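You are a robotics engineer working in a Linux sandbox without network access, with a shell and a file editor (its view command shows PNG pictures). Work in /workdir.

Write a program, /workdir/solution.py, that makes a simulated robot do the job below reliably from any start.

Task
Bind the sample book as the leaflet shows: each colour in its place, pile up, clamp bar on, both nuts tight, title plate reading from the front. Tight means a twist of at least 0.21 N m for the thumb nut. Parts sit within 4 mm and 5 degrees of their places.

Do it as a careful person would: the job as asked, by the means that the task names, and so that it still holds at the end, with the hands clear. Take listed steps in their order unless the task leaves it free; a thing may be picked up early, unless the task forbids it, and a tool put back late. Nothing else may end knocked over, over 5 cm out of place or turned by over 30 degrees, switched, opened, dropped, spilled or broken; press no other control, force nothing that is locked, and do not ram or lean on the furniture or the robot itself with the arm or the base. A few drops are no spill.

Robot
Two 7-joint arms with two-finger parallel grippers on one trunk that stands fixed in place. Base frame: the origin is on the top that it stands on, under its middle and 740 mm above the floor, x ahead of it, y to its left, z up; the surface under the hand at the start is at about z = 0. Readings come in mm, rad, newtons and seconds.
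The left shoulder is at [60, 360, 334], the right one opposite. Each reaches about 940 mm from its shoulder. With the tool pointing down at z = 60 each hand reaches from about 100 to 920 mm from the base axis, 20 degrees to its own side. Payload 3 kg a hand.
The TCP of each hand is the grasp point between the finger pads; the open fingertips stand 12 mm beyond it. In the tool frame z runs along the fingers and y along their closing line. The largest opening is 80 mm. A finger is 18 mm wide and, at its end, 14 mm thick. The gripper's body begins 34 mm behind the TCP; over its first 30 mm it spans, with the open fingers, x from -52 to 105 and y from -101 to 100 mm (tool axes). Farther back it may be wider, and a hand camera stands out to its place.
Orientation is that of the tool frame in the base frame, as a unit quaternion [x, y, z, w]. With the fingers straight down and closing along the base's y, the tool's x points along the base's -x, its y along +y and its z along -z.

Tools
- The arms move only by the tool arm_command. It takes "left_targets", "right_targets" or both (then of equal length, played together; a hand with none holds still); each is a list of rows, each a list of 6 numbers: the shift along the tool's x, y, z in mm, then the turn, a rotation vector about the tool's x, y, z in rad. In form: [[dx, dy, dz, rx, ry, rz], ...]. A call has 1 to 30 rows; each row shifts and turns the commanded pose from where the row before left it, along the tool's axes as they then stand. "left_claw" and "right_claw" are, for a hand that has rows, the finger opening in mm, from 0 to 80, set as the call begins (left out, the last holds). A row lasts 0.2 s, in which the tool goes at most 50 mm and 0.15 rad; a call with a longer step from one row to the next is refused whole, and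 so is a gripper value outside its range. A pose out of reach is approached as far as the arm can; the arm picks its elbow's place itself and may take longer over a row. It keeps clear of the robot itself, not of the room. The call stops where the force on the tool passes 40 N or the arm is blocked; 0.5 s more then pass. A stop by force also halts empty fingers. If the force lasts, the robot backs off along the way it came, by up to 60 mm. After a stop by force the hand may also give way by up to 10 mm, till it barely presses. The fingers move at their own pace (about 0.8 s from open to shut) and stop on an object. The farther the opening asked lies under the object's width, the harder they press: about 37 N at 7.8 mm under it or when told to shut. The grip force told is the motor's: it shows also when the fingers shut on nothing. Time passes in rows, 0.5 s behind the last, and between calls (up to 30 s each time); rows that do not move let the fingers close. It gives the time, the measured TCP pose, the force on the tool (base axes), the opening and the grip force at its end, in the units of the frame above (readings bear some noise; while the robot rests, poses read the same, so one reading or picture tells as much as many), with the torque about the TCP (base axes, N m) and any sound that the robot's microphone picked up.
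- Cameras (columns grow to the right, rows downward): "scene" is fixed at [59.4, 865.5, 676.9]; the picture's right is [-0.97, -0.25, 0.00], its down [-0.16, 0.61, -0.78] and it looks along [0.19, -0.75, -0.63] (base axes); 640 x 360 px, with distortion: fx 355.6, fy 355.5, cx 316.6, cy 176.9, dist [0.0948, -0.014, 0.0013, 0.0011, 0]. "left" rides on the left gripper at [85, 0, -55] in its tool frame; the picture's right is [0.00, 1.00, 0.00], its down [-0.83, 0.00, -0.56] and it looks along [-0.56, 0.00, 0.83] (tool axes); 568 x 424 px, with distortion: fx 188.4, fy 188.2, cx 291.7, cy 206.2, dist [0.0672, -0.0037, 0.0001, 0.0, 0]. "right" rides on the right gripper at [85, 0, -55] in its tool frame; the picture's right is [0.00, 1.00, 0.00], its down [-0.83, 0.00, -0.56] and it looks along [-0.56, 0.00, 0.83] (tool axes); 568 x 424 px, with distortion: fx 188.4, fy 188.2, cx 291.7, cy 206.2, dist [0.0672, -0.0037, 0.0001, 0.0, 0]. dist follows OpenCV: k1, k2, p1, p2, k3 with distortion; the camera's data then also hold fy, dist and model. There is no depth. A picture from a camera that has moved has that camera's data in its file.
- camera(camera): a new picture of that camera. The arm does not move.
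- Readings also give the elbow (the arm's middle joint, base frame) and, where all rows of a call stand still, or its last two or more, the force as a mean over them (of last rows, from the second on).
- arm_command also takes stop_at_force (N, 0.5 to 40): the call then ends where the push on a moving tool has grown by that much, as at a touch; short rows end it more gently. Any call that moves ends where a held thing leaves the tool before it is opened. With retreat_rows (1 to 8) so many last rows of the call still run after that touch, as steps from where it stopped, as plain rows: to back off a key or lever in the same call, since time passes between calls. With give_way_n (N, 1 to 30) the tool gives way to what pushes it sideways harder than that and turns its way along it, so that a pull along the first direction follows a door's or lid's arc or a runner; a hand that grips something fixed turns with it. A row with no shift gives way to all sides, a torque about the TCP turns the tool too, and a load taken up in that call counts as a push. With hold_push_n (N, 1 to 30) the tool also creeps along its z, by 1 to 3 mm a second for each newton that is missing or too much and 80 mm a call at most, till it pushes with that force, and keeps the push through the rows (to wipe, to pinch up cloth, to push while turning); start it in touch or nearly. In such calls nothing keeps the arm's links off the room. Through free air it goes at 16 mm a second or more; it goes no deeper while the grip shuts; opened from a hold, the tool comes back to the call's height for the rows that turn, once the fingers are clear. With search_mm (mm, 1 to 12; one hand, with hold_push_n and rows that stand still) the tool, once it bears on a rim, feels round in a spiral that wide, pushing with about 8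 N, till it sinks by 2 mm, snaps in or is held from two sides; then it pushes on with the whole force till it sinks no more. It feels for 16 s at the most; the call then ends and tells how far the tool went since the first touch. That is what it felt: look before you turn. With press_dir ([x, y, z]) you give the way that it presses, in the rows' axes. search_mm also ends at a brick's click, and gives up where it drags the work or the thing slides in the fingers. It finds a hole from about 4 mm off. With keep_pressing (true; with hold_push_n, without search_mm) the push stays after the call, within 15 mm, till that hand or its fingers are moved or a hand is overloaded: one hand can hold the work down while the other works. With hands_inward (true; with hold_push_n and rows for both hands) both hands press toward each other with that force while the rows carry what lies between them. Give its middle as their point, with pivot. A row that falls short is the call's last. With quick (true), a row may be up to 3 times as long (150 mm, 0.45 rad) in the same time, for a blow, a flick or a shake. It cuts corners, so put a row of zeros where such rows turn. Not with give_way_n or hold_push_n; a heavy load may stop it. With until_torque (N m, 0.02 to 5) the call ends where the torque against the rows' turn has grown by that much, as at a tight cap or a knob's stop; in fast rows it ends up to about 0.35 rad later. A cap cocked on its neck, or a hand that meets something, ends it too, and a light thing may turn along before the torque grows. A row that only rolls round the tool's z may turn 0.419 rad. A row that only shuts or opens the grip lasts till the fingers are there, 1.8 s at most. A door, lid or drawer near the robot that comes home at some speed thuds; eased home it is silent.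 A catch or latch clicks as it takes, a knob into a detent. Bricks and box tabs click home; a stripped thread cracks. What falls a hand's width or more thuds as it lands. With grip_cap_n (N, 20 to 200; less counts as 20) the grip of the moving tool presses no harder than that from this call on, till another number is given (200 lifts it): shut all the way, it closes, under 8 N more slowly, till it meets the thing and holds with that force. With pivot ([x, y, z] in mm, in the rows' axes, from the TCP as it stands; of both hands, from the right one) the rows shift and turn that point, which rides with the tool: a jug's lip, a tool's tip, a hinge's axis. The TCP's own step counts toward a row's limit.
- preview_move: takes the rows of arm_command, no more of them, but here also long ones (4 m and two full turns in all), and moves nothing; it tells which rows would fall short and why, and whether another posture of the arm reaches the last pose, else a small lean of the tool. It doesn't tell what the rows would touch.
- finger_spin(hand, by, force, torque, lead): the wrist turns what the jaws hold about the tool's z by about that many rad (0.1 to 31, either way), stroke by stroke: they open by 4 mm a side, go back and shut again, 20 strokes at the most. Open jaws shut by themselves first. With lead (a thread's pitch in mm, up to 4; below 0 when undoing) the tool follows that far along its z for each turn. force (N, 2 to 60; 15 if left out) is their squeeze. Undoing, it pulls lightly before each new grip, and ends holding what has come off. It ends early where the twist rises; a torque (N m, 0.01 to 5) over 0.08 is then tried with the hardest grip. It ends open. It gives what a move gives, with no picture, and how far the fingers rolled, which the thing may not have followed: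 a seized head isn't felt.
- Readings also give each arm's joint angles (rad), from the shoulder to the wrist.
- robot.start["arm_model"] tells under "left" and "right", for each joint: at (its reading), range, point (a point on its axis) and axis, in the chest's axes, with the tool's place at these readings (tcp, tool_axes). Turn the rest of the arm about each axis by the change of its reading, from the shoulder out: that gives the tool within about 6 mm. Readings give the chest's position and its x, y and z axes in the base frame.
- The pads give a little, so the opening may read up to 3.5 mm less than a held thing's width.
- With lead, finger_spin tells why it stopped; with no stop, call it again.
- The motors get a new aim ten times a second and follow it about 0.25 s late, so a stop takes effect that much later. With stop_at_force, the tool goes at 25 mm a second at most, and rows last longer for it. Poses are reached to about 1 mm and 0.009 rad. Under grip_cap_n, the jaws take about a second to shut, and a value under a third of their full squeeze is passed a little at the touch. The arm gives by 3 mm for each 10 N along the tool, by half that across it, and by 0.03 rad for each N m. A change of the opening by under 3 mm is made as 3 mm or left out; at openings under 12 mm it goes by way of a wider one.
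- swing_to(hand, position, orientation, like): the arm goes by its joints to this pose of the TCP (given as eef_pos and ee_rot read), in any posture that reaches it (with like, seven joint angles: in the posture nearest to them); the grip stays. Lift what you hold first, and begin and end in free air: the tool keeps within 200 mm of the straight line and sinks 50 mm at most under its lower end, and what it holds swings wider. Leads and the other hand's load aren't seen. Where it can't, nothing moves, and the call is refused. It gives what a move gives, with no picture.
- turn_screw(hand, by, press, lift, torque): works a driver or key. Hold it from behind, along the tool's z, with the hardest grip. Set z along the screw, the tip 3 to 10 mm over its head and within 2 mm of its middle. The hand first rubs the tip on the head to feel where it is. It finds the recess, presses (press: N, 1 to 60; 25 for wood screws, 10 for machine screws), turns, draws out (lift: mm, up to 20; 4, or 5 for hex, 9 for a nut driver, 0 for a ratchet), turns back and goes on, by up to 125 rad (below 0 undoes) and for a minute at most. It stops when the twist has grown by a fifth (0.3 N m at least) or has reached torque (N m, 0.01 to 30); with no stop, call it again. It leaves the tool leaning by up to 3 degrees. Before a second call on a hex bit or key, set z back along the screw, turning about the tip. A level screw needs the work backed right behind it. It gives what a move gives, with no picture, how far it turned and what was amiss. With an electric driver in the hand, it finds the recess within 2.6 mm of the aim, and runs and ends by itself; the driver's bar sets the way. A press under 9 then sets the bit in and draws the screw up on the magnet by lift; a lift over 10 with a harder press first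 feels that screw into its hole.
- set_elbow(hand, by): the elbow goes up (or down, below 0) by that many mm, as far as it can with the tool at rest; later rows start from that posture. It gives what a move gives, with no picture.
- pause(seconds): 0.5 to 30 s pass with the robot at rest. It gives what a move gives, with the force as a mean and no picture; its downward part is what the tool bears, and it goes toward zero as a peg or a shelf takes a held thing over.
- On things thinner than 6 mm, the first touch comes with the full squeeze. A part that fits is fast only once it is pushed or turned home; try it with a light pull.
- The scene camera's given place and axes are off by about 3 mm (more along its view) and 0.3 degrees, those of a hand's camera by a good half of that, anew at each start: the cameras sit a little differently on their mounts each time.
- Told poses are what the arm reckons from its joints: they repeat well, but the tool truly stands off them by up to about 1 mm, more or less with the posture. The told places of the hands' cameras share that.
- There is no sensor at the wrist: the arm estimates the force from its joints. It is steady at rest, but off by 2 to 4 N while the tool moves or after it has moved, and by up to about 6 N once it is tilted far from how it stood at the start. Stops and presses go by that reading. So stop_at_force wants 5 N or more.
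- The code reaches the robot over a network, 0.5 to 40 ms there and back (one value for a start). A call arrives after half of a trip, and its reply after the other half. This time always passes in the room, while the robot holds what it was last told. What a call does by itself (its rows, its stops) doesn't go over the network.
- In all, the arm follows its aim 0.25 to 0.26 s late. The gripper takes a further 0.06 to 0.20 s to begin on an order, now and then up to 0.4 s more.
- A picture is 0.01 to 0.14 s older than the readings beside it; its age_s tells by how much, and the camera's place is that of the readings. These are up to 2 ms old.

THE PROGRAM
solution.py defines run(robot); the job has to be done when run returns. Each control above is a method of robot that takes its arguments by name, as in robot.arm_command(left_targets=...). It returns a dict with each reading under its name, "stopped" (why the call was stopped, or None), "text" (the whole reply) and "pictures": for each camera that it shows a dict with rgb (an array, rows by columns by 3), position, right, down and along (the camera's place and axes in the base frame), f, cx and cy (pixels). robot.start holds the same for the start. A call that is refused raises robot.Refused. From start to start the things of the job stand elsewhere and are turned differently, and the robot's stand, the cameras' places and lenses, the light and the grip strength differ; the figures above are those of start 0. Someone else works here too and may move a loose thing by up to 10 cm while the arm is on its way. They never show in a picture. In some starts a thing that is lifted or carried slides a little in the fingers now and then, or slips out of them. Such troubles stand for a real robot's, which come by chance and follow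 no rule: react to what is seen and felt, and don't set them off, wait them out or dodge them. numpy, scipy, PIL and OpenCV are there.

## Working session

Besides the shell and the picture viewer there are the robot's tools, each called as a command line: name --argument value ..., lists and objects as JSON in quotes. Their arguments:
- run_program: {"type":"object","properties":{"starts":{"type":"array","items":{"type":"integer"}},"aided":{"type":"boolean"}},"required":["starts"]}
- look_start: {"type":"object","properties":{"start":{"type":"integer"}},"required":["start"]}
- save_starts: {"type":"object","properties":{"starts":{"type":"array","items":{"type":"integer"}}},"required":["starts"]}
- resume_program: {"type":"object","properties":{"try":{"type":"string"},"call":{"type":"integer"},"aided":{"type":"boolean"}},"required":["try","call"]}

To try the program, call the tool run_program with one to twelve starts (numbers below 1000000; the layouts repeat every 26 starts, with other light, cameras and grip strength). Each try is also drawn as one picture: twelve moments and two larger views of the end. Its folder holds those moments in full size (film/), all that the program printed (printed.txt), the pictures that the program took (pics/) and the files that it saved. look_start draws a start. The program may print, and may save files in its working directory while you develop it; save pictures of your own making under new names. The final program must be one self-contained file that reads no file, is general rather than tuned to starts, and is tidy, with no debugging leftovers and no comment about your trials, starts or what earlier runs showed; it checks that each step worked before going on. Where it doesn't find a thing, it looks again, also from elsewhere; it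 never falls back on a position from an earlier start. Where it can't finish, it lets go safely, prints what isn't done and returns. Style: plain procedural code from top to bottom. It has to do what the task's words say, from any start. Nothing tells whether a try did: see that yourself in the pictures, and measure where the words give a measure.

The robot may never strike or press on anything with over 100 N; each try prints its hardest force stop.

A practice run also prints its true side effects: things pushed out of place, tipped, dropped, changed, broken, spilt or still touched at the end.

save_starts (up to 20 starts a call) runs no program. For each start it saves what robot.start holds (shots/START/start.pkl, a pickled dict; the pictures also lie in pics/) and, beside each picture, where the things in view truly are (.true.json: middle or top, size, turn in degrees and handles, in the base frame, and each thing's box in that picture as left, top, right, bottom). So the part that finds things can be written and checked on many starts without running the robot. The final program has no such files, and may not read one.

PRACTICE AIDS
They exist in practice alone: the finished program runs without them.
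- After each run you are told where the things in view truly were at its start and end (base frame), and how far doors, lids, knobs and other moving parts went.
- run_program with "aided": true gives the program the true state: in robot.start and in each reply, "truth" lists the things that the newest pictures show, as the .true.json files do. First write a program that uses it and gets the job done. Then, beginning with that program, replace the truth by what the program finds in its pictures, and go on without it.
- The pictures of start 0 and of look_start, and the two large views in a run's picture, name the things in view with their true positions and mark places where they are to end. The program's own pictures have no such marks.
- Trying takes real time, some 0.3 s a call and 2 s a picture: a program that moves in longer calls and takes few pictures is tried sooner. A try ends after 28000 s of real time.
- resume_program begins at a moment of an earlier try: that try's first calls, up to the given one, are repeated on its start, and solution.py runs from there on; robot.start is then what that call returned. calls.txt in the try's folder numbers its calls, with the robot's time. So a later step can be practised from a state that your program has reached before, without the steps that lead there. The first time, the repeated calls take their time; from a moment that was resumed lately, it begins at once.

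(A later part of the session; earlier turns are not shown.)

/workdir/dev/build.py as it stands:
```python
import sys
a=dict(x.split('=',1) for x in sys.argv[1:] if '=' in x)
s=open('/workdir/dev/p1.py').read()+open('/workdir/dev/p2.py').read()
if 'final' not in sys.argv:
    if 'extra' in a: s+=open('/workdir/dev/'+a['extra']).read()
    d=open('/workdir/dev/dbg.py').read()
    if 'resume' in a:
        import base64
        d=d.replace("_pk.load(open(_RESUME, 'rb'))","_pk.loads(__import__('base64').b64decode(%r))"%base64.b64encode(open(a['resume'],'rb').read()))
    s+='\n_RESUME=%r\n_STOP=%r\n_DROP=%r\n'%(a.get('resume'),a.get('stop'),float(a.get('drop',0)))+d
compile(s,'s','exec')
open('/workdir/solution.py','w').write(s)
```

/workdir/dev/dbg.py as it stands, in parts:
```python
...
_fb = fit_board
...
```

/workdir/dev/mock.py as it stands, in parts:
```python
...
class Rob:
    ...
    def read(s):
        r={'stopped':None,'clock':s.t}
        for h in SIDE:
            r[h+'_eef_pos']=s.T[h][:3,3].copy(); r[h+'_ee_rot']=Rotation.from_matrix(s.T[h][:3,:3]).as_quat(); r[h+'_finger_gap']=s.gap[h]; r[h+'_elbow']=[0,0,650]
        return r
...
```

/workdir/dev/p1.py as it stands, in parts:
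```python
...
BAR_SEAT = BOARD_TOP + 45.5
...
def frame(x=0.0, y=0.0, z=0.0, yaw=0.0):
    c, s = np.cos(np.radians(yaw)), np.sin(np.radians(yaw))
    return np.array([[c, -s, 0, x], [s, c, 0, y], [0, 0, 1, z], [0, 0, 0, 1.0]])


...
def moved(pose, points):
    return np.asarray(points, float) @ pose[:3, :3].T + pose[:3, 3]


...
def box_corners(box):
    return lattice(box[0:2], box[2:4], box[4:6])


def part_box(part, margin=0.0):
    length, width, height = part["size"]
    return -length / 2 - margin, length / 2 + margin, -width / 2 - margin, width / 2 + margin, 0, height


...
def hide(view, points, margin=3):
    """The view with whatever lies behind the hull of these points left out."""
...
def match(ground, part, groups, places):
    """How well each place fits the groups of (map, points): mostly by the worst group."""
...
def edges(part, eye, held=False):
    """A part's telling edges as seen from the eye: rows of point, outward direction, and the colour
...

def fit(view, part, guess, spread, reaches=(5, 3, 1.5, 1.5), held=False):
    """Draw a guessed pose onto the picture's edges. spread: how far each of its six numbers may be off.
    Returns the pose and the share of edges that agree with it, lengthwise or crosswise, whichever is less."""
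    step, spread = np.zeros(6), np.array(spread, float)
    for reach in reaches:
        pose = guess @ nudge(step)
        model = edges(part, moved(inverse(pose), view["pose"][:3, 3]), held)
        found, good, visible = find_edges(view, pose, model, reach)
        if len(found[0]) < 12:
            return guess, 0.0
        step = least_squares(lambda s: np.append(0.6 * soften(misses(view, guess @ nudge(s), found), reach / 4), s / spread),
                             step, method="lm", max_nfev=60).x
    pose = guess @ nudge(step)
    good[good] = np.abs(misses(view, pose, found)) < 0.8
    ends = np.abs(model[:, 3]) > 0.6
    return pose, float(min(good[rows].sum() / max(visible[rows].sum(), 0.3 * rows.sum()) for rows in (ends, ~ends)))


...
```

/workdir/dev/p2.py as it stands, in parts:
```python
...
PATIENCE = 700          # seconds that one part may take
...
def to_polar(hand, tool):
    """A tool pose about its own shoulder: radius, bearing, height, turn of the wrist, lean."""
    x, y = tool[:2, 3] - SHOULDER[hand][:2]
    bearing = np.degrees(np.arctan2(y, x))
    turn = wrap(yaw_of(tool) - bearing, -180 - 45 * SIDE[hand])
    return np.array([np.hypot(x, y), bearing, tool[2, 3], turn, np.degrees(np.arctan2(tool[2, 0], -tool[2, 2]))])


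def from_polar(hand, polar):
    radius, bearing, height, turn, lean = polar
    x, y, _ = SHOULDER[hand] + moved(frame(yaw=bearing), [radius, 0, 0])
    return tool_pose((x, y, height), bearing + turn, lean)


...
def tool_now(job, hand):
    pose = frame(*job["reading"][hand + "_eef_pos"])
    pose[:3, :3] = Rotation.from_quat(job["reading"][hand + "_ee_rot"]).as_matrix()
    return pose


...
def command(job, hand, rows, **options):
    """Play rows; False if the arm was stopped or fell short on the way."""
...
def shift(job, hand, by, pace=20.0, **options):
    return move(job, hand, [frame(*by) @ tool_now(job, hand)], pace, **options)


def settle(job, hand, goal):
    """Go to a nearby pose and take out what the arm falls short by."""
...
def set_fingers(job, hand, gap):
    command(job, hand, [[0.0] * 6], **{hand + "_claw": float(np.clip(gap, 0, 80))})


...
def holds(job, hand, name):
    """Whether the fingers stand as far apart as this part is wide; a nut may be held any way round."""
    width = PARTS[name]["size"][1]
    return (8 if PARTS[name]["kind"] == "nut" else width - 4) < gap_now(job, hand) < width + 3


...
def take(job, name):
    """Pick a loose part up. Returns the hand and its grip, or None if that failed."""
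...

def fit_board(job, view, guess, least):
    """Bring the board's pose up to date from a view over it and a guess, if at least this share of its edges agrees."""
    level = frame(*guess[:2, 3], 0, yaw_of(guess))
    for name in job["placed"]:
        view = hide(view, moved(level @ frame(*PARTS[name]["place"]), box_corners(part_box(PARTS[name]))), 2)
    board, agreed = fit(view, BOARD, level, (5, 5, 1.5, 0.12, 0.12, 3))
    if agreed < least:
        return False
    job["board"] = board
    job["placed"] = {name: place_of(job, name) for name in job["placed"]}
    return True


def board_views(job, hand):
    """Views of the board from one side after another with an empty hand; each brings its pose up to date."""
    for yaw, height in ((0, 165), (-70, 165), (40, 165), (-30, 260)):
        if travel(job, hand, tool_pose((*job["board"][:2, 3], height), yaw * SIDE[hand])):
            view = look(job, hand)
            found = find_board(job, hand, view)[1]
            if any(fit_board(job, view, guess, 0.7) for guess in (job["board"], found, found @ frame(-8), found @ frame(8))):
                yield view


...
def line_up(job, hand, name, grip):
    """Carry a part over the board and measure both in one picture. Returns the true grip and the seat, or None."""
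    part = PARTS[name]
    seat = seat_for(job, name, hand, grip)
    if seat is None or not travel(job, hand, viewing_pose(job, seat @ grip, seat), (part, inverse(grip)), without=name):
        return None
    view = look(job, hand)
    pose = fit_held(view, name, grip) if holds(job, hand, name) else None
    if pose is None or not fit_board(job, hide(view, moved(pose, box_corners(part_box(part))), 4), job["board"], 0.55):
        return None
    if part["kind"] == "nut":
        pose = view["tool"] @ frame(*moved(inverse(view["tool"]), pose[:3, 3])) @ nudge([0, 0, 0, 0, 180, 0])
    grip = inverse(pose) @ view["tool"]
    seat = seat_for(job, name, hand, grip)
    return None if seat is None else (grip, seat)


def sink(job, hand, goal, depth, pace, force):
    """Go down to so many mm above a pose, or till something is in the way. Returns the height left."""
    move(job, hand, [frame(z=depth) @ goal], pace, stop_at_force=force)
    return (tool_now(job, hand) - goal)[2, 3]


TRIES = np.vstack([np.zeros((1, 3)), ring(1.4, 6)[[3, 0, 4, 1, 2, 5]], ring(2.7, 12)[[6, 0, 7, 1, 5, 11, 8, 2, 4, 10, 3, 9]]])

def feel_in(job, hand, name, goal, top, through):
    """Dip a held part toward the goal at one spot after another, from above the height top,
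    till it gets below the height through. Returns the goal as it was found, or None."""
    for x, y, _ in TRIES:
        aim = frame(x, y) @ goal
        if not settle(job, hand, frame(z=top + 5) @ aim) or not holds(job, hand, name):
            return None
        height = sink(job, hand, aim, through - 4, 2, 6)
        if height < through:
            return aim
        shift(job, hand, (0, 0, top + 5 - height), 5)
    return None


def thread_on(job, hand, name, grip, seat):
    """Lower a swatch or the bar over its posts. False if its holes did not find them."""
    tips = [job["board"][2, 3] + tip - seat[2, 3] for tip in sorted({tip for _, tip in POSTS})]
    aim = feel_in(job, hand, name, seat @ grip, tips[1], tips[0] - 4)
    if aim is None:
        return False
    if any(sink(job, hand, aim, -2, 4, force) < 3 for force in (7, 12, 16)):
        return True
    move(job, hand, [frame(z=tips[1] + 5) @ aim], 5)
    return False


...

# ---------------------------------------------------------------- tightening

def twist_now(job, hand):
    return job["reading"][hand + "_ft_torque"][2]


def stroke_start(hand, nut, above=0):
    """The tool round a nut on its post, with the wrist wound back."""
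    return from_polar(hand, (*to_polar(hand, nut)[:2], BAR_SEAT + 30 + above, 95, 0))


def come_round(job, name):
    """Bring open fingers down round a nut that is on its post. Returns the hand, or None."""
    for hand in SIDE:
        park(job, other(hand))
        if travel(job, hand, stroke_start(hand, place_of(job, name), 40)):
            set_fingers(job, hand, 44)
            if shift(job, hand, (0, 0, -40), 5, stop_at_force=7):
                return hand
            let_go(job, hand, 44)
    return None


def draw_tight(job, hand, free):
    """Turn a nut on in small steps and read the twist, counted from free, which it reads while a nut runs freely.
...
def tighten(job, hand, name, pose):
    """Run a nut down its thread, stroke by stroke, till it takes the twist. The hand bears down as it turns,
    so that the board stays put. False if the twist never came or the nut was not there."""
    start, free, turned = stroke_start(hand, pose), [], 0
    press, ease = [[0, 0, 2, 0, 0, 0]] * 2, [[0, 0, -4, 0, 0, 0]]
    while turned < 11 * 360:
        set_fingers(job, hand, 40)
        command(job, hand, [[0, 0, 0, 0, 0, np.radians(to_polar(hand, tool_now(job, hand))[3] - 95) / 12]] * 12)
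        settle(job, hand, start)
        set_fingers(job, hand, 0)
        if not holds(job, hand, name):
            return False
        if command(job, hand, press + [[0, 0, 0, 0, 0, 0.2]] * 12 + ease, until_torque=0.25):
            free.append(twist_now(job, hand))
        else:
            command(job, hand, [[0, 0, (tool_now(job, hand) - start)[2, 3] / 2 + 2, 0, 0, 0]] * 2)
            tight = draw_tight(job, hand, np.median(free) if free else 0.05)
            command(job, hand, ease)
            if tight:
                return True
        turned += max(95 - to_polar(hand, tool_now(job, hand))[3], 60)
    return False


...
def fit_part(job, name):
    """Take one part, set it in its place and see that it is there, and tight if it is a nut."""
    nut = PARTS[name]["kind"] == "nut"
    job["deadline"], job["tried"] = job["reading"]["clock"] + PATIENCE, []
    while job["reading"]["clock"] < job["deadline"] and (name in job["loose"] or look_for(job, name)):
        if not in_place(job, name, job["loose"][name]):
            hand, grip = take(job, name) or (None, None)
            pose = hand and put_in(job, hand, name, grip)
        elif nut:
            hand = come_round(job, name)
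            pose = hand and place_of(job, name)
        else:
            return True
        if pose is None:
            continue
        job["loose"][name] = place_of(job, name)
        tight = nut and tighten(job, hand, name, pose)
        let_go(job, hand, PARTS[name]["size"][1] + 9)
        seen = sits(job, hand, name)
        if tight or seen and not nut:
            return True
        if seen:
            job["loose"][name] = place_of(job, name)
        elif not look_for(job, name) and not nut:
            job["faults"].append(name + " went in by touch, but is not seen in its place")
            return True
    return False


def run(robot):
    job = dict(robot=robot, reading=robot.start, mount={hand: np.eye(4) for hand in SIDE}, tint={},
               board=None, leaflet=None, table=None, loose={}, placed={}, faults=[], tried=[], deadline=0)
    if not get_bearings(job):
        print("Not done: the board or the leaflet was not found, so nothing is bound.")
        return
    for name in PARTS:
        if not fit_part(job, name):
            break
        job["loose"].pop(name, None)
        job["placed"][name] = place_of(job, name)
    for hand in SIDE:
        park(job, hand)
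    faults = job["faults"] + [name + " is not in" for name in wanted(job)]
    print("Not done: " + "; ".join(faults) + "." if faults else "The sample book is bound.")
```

View /workdir/dev/a.png

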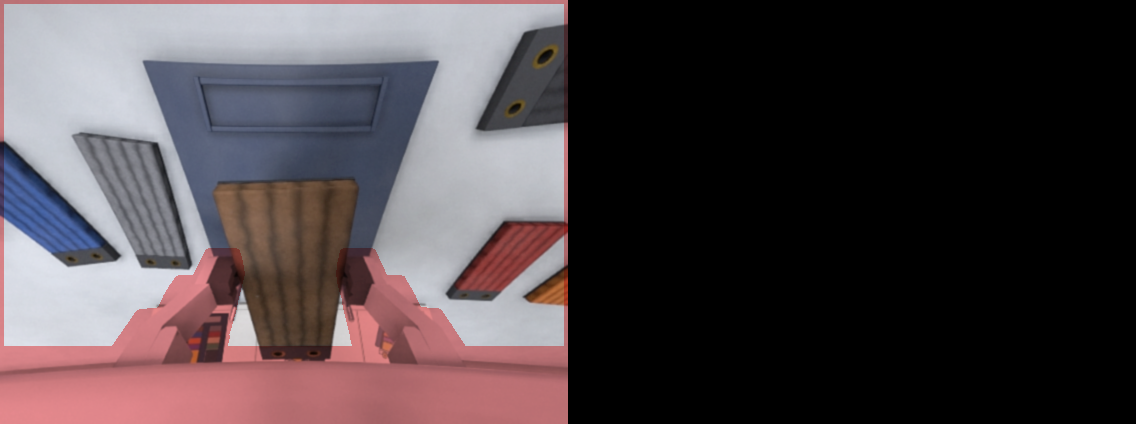

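```bash
cd /workdir/dev; cp p1.py p1_030.bak; cp p2.py p2_030b.bak; python3 - <<'E'
def sub(f,a,b,n=1):
    s=open(f).read(); assert s.count(a)==n,(a,s.count(a)); open(f,'w').write(s.replace(a,b))
# board fit judged by the better pair of edges when a part is in the way
sub('p1.py','''def fit(view, part, guess, spread, reaches=(5, 3, 1.5, 1.5), held=False):
    """Draw a guessed pose onto the picture's edges. spread: how far each of its six numbers may be off.
    Returns the pose and the share of edges that agree with it, lengthwise or crosswise, whichever is less."""''',
'''def fit(view, part, guess, spread, reaches=(5, 3, 1.5, 1.5), held=False, judge=min):
    """Draw a guessed pose onto the picture's edges. spread: how far each of its six numbers may be off.
    Returns the pose and the share of edges that agree with it, lengthwise or crosswise, whichever judge picks."""''')
sub('p1.py','float(min(good[rows]','float(judge(good[rows]')
sub('p2.py','''def fit_board(job, view, guess, least):
    """Bring the board's pose up to date from a view over it and a guess, if at least this share of its edges agrees."""''',
'''def fit_board(job, view, guess, judge=min):
    """Bring the board's pose up to date from a view over it and a guess. False if its edges do not agree."""''')
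sub('p2.py','''(5, 5, 1.5, 0.12, 0.12, 3))
    if agreed < least:''','''(5, 5, 1.5, 0.12, 0.12, 3), judge=judge)
    if agreed < 0.7:''')
sub('p2.py','fit_board(job, view, guess, 0.7) for','fit_board(job, view, guess) for')
sub('p2.py','''    if pose is None or not fit_board(job, hide(view, moved(pose, box_corners(part_box(part))), 4), job["board"], 0.55):
        return None
''','''    if pose is None or not fit_board(job, hide(view, moved(pose, box_corners(part_box(part))), 4), job["board"], max):
        return None         # the part may hide or shade the board's ends, so the sides alone will do
''')
sub('dbg.py','''def fit_board(job, view, guess, least):
    r = _fb(job, view, guess, least)''','''def fit_board(job, view, guess, judge=min):
    r = _fb(job, view, guess, judge)''')
# dips
sub('p2.py','''def feel_in(job, hand, name, goal, top, through):
    """Dip a held part toward the goal at one spot after another, from above the height top,
    till it gets below the height through. Returns the goal as it was found, or None."""
    for x, y, _ in TRIES:
        aim = frame(x, y) @ goal
        if not settle(job, hand, frame(z=top + 5) @ aim) or not holds(job, hand, name):
            return None
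        height = sink(job, hand, aim, through - 4, 2, 6)
        if height < through:
            return aim
        shift(job, hand, (0, 0, top + 5 - height), 5)
    return None
''','''def feel_in(job, hand, name, grip, seat, top, through):
    """Dip a held part toward its seat at one spot after another, from above the height top, till it gets
    below the height through. Where only one end goes in, it is turned a little. Returns the tool's goal, or None."""
    for x, y, _ in TRIES:
        for turn in (0, 1, -1):
            aim = frame(x, y) @ seat @ frame(yaw=turn) @ grip
            if not settle(job, hand, frame(z=top + 5) @ aim) or not holds(job, hand, name):
                return None
            height = sink(job, hand, aim, through - 4, 2, 6)
            if height < through:
                return aim
            shift(job, hand, (0, 0, top + 5 - height), 5)
            if turn == 0 and not top - 8 < height < top - 1.3:
                break
    return None
''')
sub('p2.py','feel_in(job, hand, name, seat @ grip, ','feel_in(job, hand, name, grip, seat, ',3)
sub('p2.py','sink(job, hand, aim, -2, 4, force) < 3 for','sink(job, hand, aim, -2, 4, force) < 7 for')
# tightening
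sub('p2.py','''    return from_polar(hand, (*to_polar(hand, nut)[:2], BAR_SEAT + 30 + above, 95, 0))''',
'''    return from_polar(hand, (*to_polar(hand, nut)[:2], BAR_SEAT + 30 + above, WOUND_BACK[hand], 0))''')
sub('p2.py','''# ---------------------------------------------------------------- tightening

''','''# ---------------------------------------------------------------- tightening

WOUND_BACK = {"left": 30, "right": 95}      # the wrist's turn where a stroke begins
FREE_RUN = 4.6 * 360                        # a nut takes more turning than this to reach the bar


''')
sub('p2.py','''    start, free, turned = stroke_start(hand, pose), [], 0
    press, ease = [[0, 0, 2, 0, 0, 0]] * 2, [[0, 0, -4, 0, 0, 0]]
    while turned < 11 * 360:
        set_fingers(job, hand, 40)
        command(job, hand, [[0, 0, 0, 0, 0, np.radians(to_polar(hand, tool_now(job, hand))[3] - 95) / 12]] * 12)
        settle(job, hand, start)
        set_fingers(job, hand, 0)
        if not holds(job, hand, name):
            return False
        if command(job, hand, press + [[0, 0, 0, 0, 0, 0.2]] * 12 + ease, until_torque=0.25):
            free.append(twist_now(job, hand))
        else:
            command(job, hand, [[0, 0, (tool_now(job, hand) - start)[2, 3] / 2 + 2, 0, 0, 0]] * 2)
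            tight = draw_tight(job, hand, np.median(free) if free else 0.05)
            command(job, hand, ease)
            if tight:
                return True
        turned += max(95 - to_polar(hand, tool_now(job, hand))[3], 60)
    return False
''','''    start, free, most = stroke_start(hand, pose), [], job["turned"] + 11 * 360
    press, ease = [[0, 0, 2, 0, 0, 0]] * 2, [[0, 0, -4, 0, 0, 0]]
    while job["turned"] < most:
        set_fingers(job, hand, 40)
        command(job, hand, [[0, 0, 0, 0, 0, np.radians(stroke_so_far(job, hand)) / -12]] * 12)
        if not settle(job, hand, start) or np.linalg.norm((tool_now(job, hand) - start)[:2, 3]) > 1.5:
            return False
        set_fingers(job, hand, 0)
        if not holds(job, hand, name):
            return False
        if command(job, hand, press + [[0, 0, 0, 0, 0, 0.2]] * 12 + ease, until_torque=0.25):
            free.append(twist_now(job, hand))
        elif job["turned"] > FREE_RUN:
            command(job, hand, [[0, 0, (tool_now(job, hand) - start)[2, 3] / 2 + 2, 0, 0, 0]] * 2)
            tight = draw_tight(job, hand, np.median(free) if free else 0.05)
            command(job, hand, ease)
            if tight:
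                return True
        job["turned"] += max(stroke_so_far(job, hand), 40)
    return False
''')
sub('p2.py','''def come_round(job, name):''','''def stroke_so_far(job, hand):
    return WOUND_BACK[hand] - to_polar(hand, tool_now(job, hand))[3]


def come_round(job, name):''')
sub('p2.py','''job["deadline"], job["tried"] = job["reading"]["clock"] + PATIENCE, []''','''job.update(deadline=job["reading"]["clock"] + PATIENCE, tried=[], turned=0)''')
sub('p2.py','''            hand, grip = take(job, name) or (None, None)
''','''            job["turned"] = 0
            hand, grip = take(job, name) or (None, None)
''')
sub('p2.py','tried=[], deadline=0)','tried=[], turned=0, deadline=0)')
E
grep -n "feel_in\|fit_board\|tighten" mock.py
```

```text
46:def tighten(*a): return True
```

```bash
cd /workdir; python3 - <<'E'
import re,glob
for f in sorted(glob.glob('runs/0[23][67890]_start*/log.txt')):
    cur=None
    for l in open(f):
        m=re.match(r' *>(thread_on|set_on_post) \w+ (\w+)',l)
        if m: cur=m.group(2); L=[]; kind=m.group(1)
        m=re.match(r' *sink \w+ \[.*\] (\S+) 2 6 -> (\S+)',l)
        if m and cur:
            depth,h=map(float,m.groups()); top=depth+4+(17 if kind=='thread_on' else 4); L.append(round(h-top,1))
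        if re.match(r' *(thread_on|set_on_post) ->',l) and cur:
            if len(L)>1: print(f[5:16],cur,L,l.strip()[-5:])
            cur=None
E
```

```text
026_start52 grey [-0.8, -0.7, -20.6]  True
026_start52 red [0.7, 0.8, -22.2]  True
026_start52 orange [0.5, 0.7, -0.2, 0.6, 0.5, 0.5, 0.4, 1.0, -22.3]  True
026_start52 clamp [-0.9, -0.7, -0.4, -21.4]  True
026_start53 blue [-1.2, 0.2, -20.9]  True
026_start53 red [-1.1, -0.2, -21.4]  True
026_start53 orange [2.4, 2.2, 2.0, 1.6, 2.0, 1.9, 1.8, 1.6, 1.5, 1.4, 1.6, 1.3, 0.9, 0.7, 0.6, 0.4, 0.3, 0.3, 0.2] False
026_start53 beige [0.3, -0.4, -20.7]  True
026_start54 grey [-0.0, -0.5, -1.5, -0.2, -0.7, -0.5, -0.8, -1.0, -20.5]  True
026_start54 blue [-1.2, 0.0, -20.8]  True
026_start54 green [-0.6, -0.1, -21.1]  True
027_start57 black [-1.0, -21.1]  True
027_start57 second [-3.3, -2.9, -3.1, -3.1, -3.1, -3.1, -3.0, -3.0, -8.4]  True
027_start61 beige [0.0, -0.2, -21.7]  True
027_start61 yellow [-0.4, 0.2, -20.8]  True
027_start63 orange [-0.7, 0.1, -21.9]  True
027_start63 purple [0.1, -0.1, -21.4]  True
027_start67 red [-0.4, -0.4, -21.1]  True
027_start67 first [1.2, 1.1, 1.0, 1.2, 1.1, 1.0, 0.9, 0.9, -5.7]  True
027_start68 green [-1.4, 0.0, -20.3]  True
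027_start69 brown [-0.3, -1.2, -17.1]  True
027_start69 red [-0.7, -0.3, -21.7]  True
027_start69 second [-1.2, -0.6, -6.8]  True
027_start73 beige [-0.6, 0.0, -21.2]  True
027_start73 first [-0.6, 0.4, -4.8]  True
027_start74 red [0.2, 0.1, -22.3]  True
027_start75 brown [-1.3, -0.9, -20.3]  True
027_start75 blue [-0.2, -0.3, -21.9]  True
027_start75 beige [-0.1, -0.1, -20.8]  True
027_start75 yellow [0.0, 0.1, -21.4]  True
027_start75 first [0.6, 0.2, -6.1]  True
027_start77 brown [-13.5, -0.4, -21.1]  True
027_start77 beige [-0.4, -0.6, -1.5, -0.4, -21.2]  True
027_start77 black [-0.7, -0.5, -21.2]  True
027_start80 purple [-0.5, 0.1, -21.3]  True
030_start81 black [-1.0, -0.9, -22.1]  True
030_start83 grey [0.7, 1.3, 0.6, 1.2, 0.4, 1.2, 1.2, -21.3]  True
030_start83 purple [-0.1, -20.9]  True
030_start84 black [0.6, -19.9]  True
030_start84 second [-0.9, -0.1, -0.5, -6.4]  True
030_start86 black [-1.2, -21.0]  True
030_start87 brown [-0.0, -1.4, -21.1]  True
030_start89 grey [-2.7, -3.0, -21.2]  True
030_start90 purple [-1.0, -15.0, 0.0, -21.2]  True
030_start90 green [-1.8, -1.2, -21.9]  True
030_start91 beige [-0.6, -0.7, -20.9]  True
030_start91 clamp [-0.9, -0.3, -0.2, -0.8, -0.1, -0.3, -21.3]  True
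030_start92 yellow [-1.2, -21.9]  True
030_start92 black [-13.8, -0.7, -21.7]  True
```

```bash
cd /workdir/dev; python3 - <<'E'
def sub(f,a,b,n=1):
    s=open(f).read(); assert s.count(a)==n,(a,s.count(a)); open(f,'w').write(s.replace(a,b))
sub('p2.py','''def feel_in(job, hand, name, grip, seat, top, through):
    """Dip a held part toward its seat at one spot after another, from above the height top, till it gets
    below the height through. Where only one end goes in, it is turned a little. Returns the tool's goal, or None."""
    for x, y, _ in TRIES:
        for turn in (0, 1, -1):''','''def feel_in(job, hand, name, grip, seat, top, through, turns=(0,)):
    """Dip a held part toward its seat at one spot after another, from above the height top, till it gets below
    the height through. Where it goes in part of the way, the further turns are tried. Returns the tool's goal, or None."""
    for x, y, _ in TRIES:
        for turn in turns:''')
sub('p2.py','if turn == 0 and not top - 8 < height < top - 1.3:','if turn == 0 and height > top - 1.1:')
sub('p2.py','seat, rim, rim - 3) is not None','seat, rim, rim - 3, (0, 1, -1)) is not None')
E
cat mock.py; OMP_NUM_THREADS=1 timeout 550 python3 mock.py "[1]" "[0,4,7,14,15]"
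```

```text
exec(open("plan.py").read().split("if __name__")[0])
import contextlib, sys, copy
class Rob:
    class Refused(Exception): pass
    def __init__(s):
        s.T={h:from_polar(h,(400,62*SIDE[h],340,0,0)) for h in SIDE}; s.gap={h:80. for h in SIDE}; s.t=0
    def read(s):
        r={'stopped':None,'clock':s.t}
        for h in SIDE:
            r[h+'_eef_pos']=s.T[h][:3,3].copy(); r[h+'_ee_rot']=Rotation.from_matrix(s.T[h][:3,:3]).as_quat(); r[h+'_finger_gap']=s.gap[h]; r[h+'_elbow']=[0,0,650]
        return r
    def arm_command(s,**k):
        for h in SIDE:
            for row in k.get(h+'_targets',[]): s.T[h]=s.T[h]@nudge([*row[:3],*np.degrees(row[3:])]); s.t+=0.2
            if h+'_claw' in k: s.gap[h]=k[h+'_claw']
        s.t+=0.8; return s.read()
    def preview_move(s,**k): return {'text':'every row is in reach'}
W={}
def holds(job,hand,name): return True
def upside_down(*a): return False
def see(job,hand,name,centre):
    job['reading']['clock']+=1
    if W.get('shove') is not None and W['seen']:
        job['loose'][name]=W.pop('shove')
    W['seen']=True
    return True
def look_for(job,name):
    W['ev'].append('lookfor'); job['robot'].t+=60; job['reading']=job['robot'].read(); return True
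_rf=reach_for
def reach_for(job,name,h):
    p=_rf(job,name,h); W['seen']=False; W['shove']=None
    if p is None: W['ev'].append('NOPLAN'); return p
    if p[3] is not None:
        pose=job['loose'][name]; part=PARTS[name]; tip=moved(p[1],[0,0,12]); half=np.array(part['size'])/2
        c=np.clip(tip,-half,half); c[2]=0; d=np.linalg.norm(p[3])
        W['shove']=shoved(part,pose,c,p[3]/d,int(d-6))[-1]; W['ev'].append('shove%s(%.0f,%.0f)'%(p[0][0],*W['shove'][:2,3]))
    else: W['ev'].append(p[0][0])
    return p
def line_up(job,hand,name,grip):
    seat=seat_for(job,name,hand,grip)
    if seat is None: return None
    if not travel(job,hand,viewing_pose(job,seat@grip,seat),(PARTS[name],inverse(grip)),without=name): W['ev'].append('NOWAY'); return None
    return grip,seat
def _lower(job,hand,name,grip,seat): return move(job,hand,[seat@grip])
set_on_post=set_in_pocket=thread_on=_lower
def tighten(*a): return True
def sits(job,hand,name): return any(travel(job, hand, tool_pose((*job["board"][:2, 3], height), yaw * SIDE[hand])) for yaw, height in ((0, 165), (-70, 165), (40, 165), (-30, 260)))
def board_views(job,hand): return iter(())
_ld=lay_down
def lay_down(job,hand,name,grip):
    _ld(job,hand,name,grip); p=job['loose'][name]
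    job['loose'][name]=frame(*(moved(p,NUT_MIDDLE) if 'nut' in name else p[:3,3])[:2],0,yaw_of(p)); W['ev'].append('lay(%.0f,%.0f)'%tuple(p[:2,3]))
def one(a):
    s,seed=a; rng=np.random.default_rng(s*1000+seed)
    job=make_job(26+s); job.update(robot=Rob(),faults=[],tried=[],deadline=0); job['reading']=job['robot'].read(); out=[]; t0=time.time()
    for name in PARTS:
        W['ev']=[]
        if name not in job['loose']: job['placed'][name]=place_of(job,name); continue
        if seed and rng.random()<0.35:
            for _ in range(30):
                a=rng.uniform(0,6.283); r=rng.uniform(30,100); p=frame(r*np.cos(a),r*np.sin(a))@job['loose'][name]@frame(yaw=rng.uniform(-30,30))
                b=obstacles(job,name); b[:,3]=b[:,3].clip(0,85)
                if distance_to_boxes(p,[(*part_box(PARTS[name])[:4],0,40)],b)>8 and (np.abs(p[:2,3]-job['table'])<(310,540)).all(): job['loose'][name]=p; break
        p=job['loose'][name]
        ok=fit_part(job,name)
        if len(W['ev'])>(1 if not seed else 4) or not ok: out.append('%s%s(%.0f,%.0f,y%.0f): %s'%('' if ok else 'FAIL ',name.split()[0],*p[:2,3],yaw_of(p),' '.join(W['ev'][:12])))
        job['loose'].pop(name,None); job['placed'][name]=place_of(job,name)
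    return 'L%d/%d %.0fs '%(s,seed,time.time()-t0)+' | '.join(out)
if __name__=='__main__':
    import multiprocessing as mp
    seeds=eval(sys.argv[1]); Ls=eval(sys.argv[2]) if len(sys.argv)>2 else range(26)
    with mp.Pool() as P:
        for r in P.imap(one,[(s,k) for k in seeds for s in Ls]): print(r,flush=True)
L0/1 1s 
L4/1 7s 
L7/1 4s 
L14/1 7s FAIL second(178,-408,y74): NOPLAN lookfor NOPLAN lookfor NOPLAN lookfor NOPLAN lookfor NOPLAN lookfor NOPLAN lookfor
L15/1 23s 
```

```bash
cd /workdir; python3 dev/build.py; cp dev/p2.py dev/p2_031.bak; cp dev/p1.py dev/p1_031.bak
```

```text
(no output)
```

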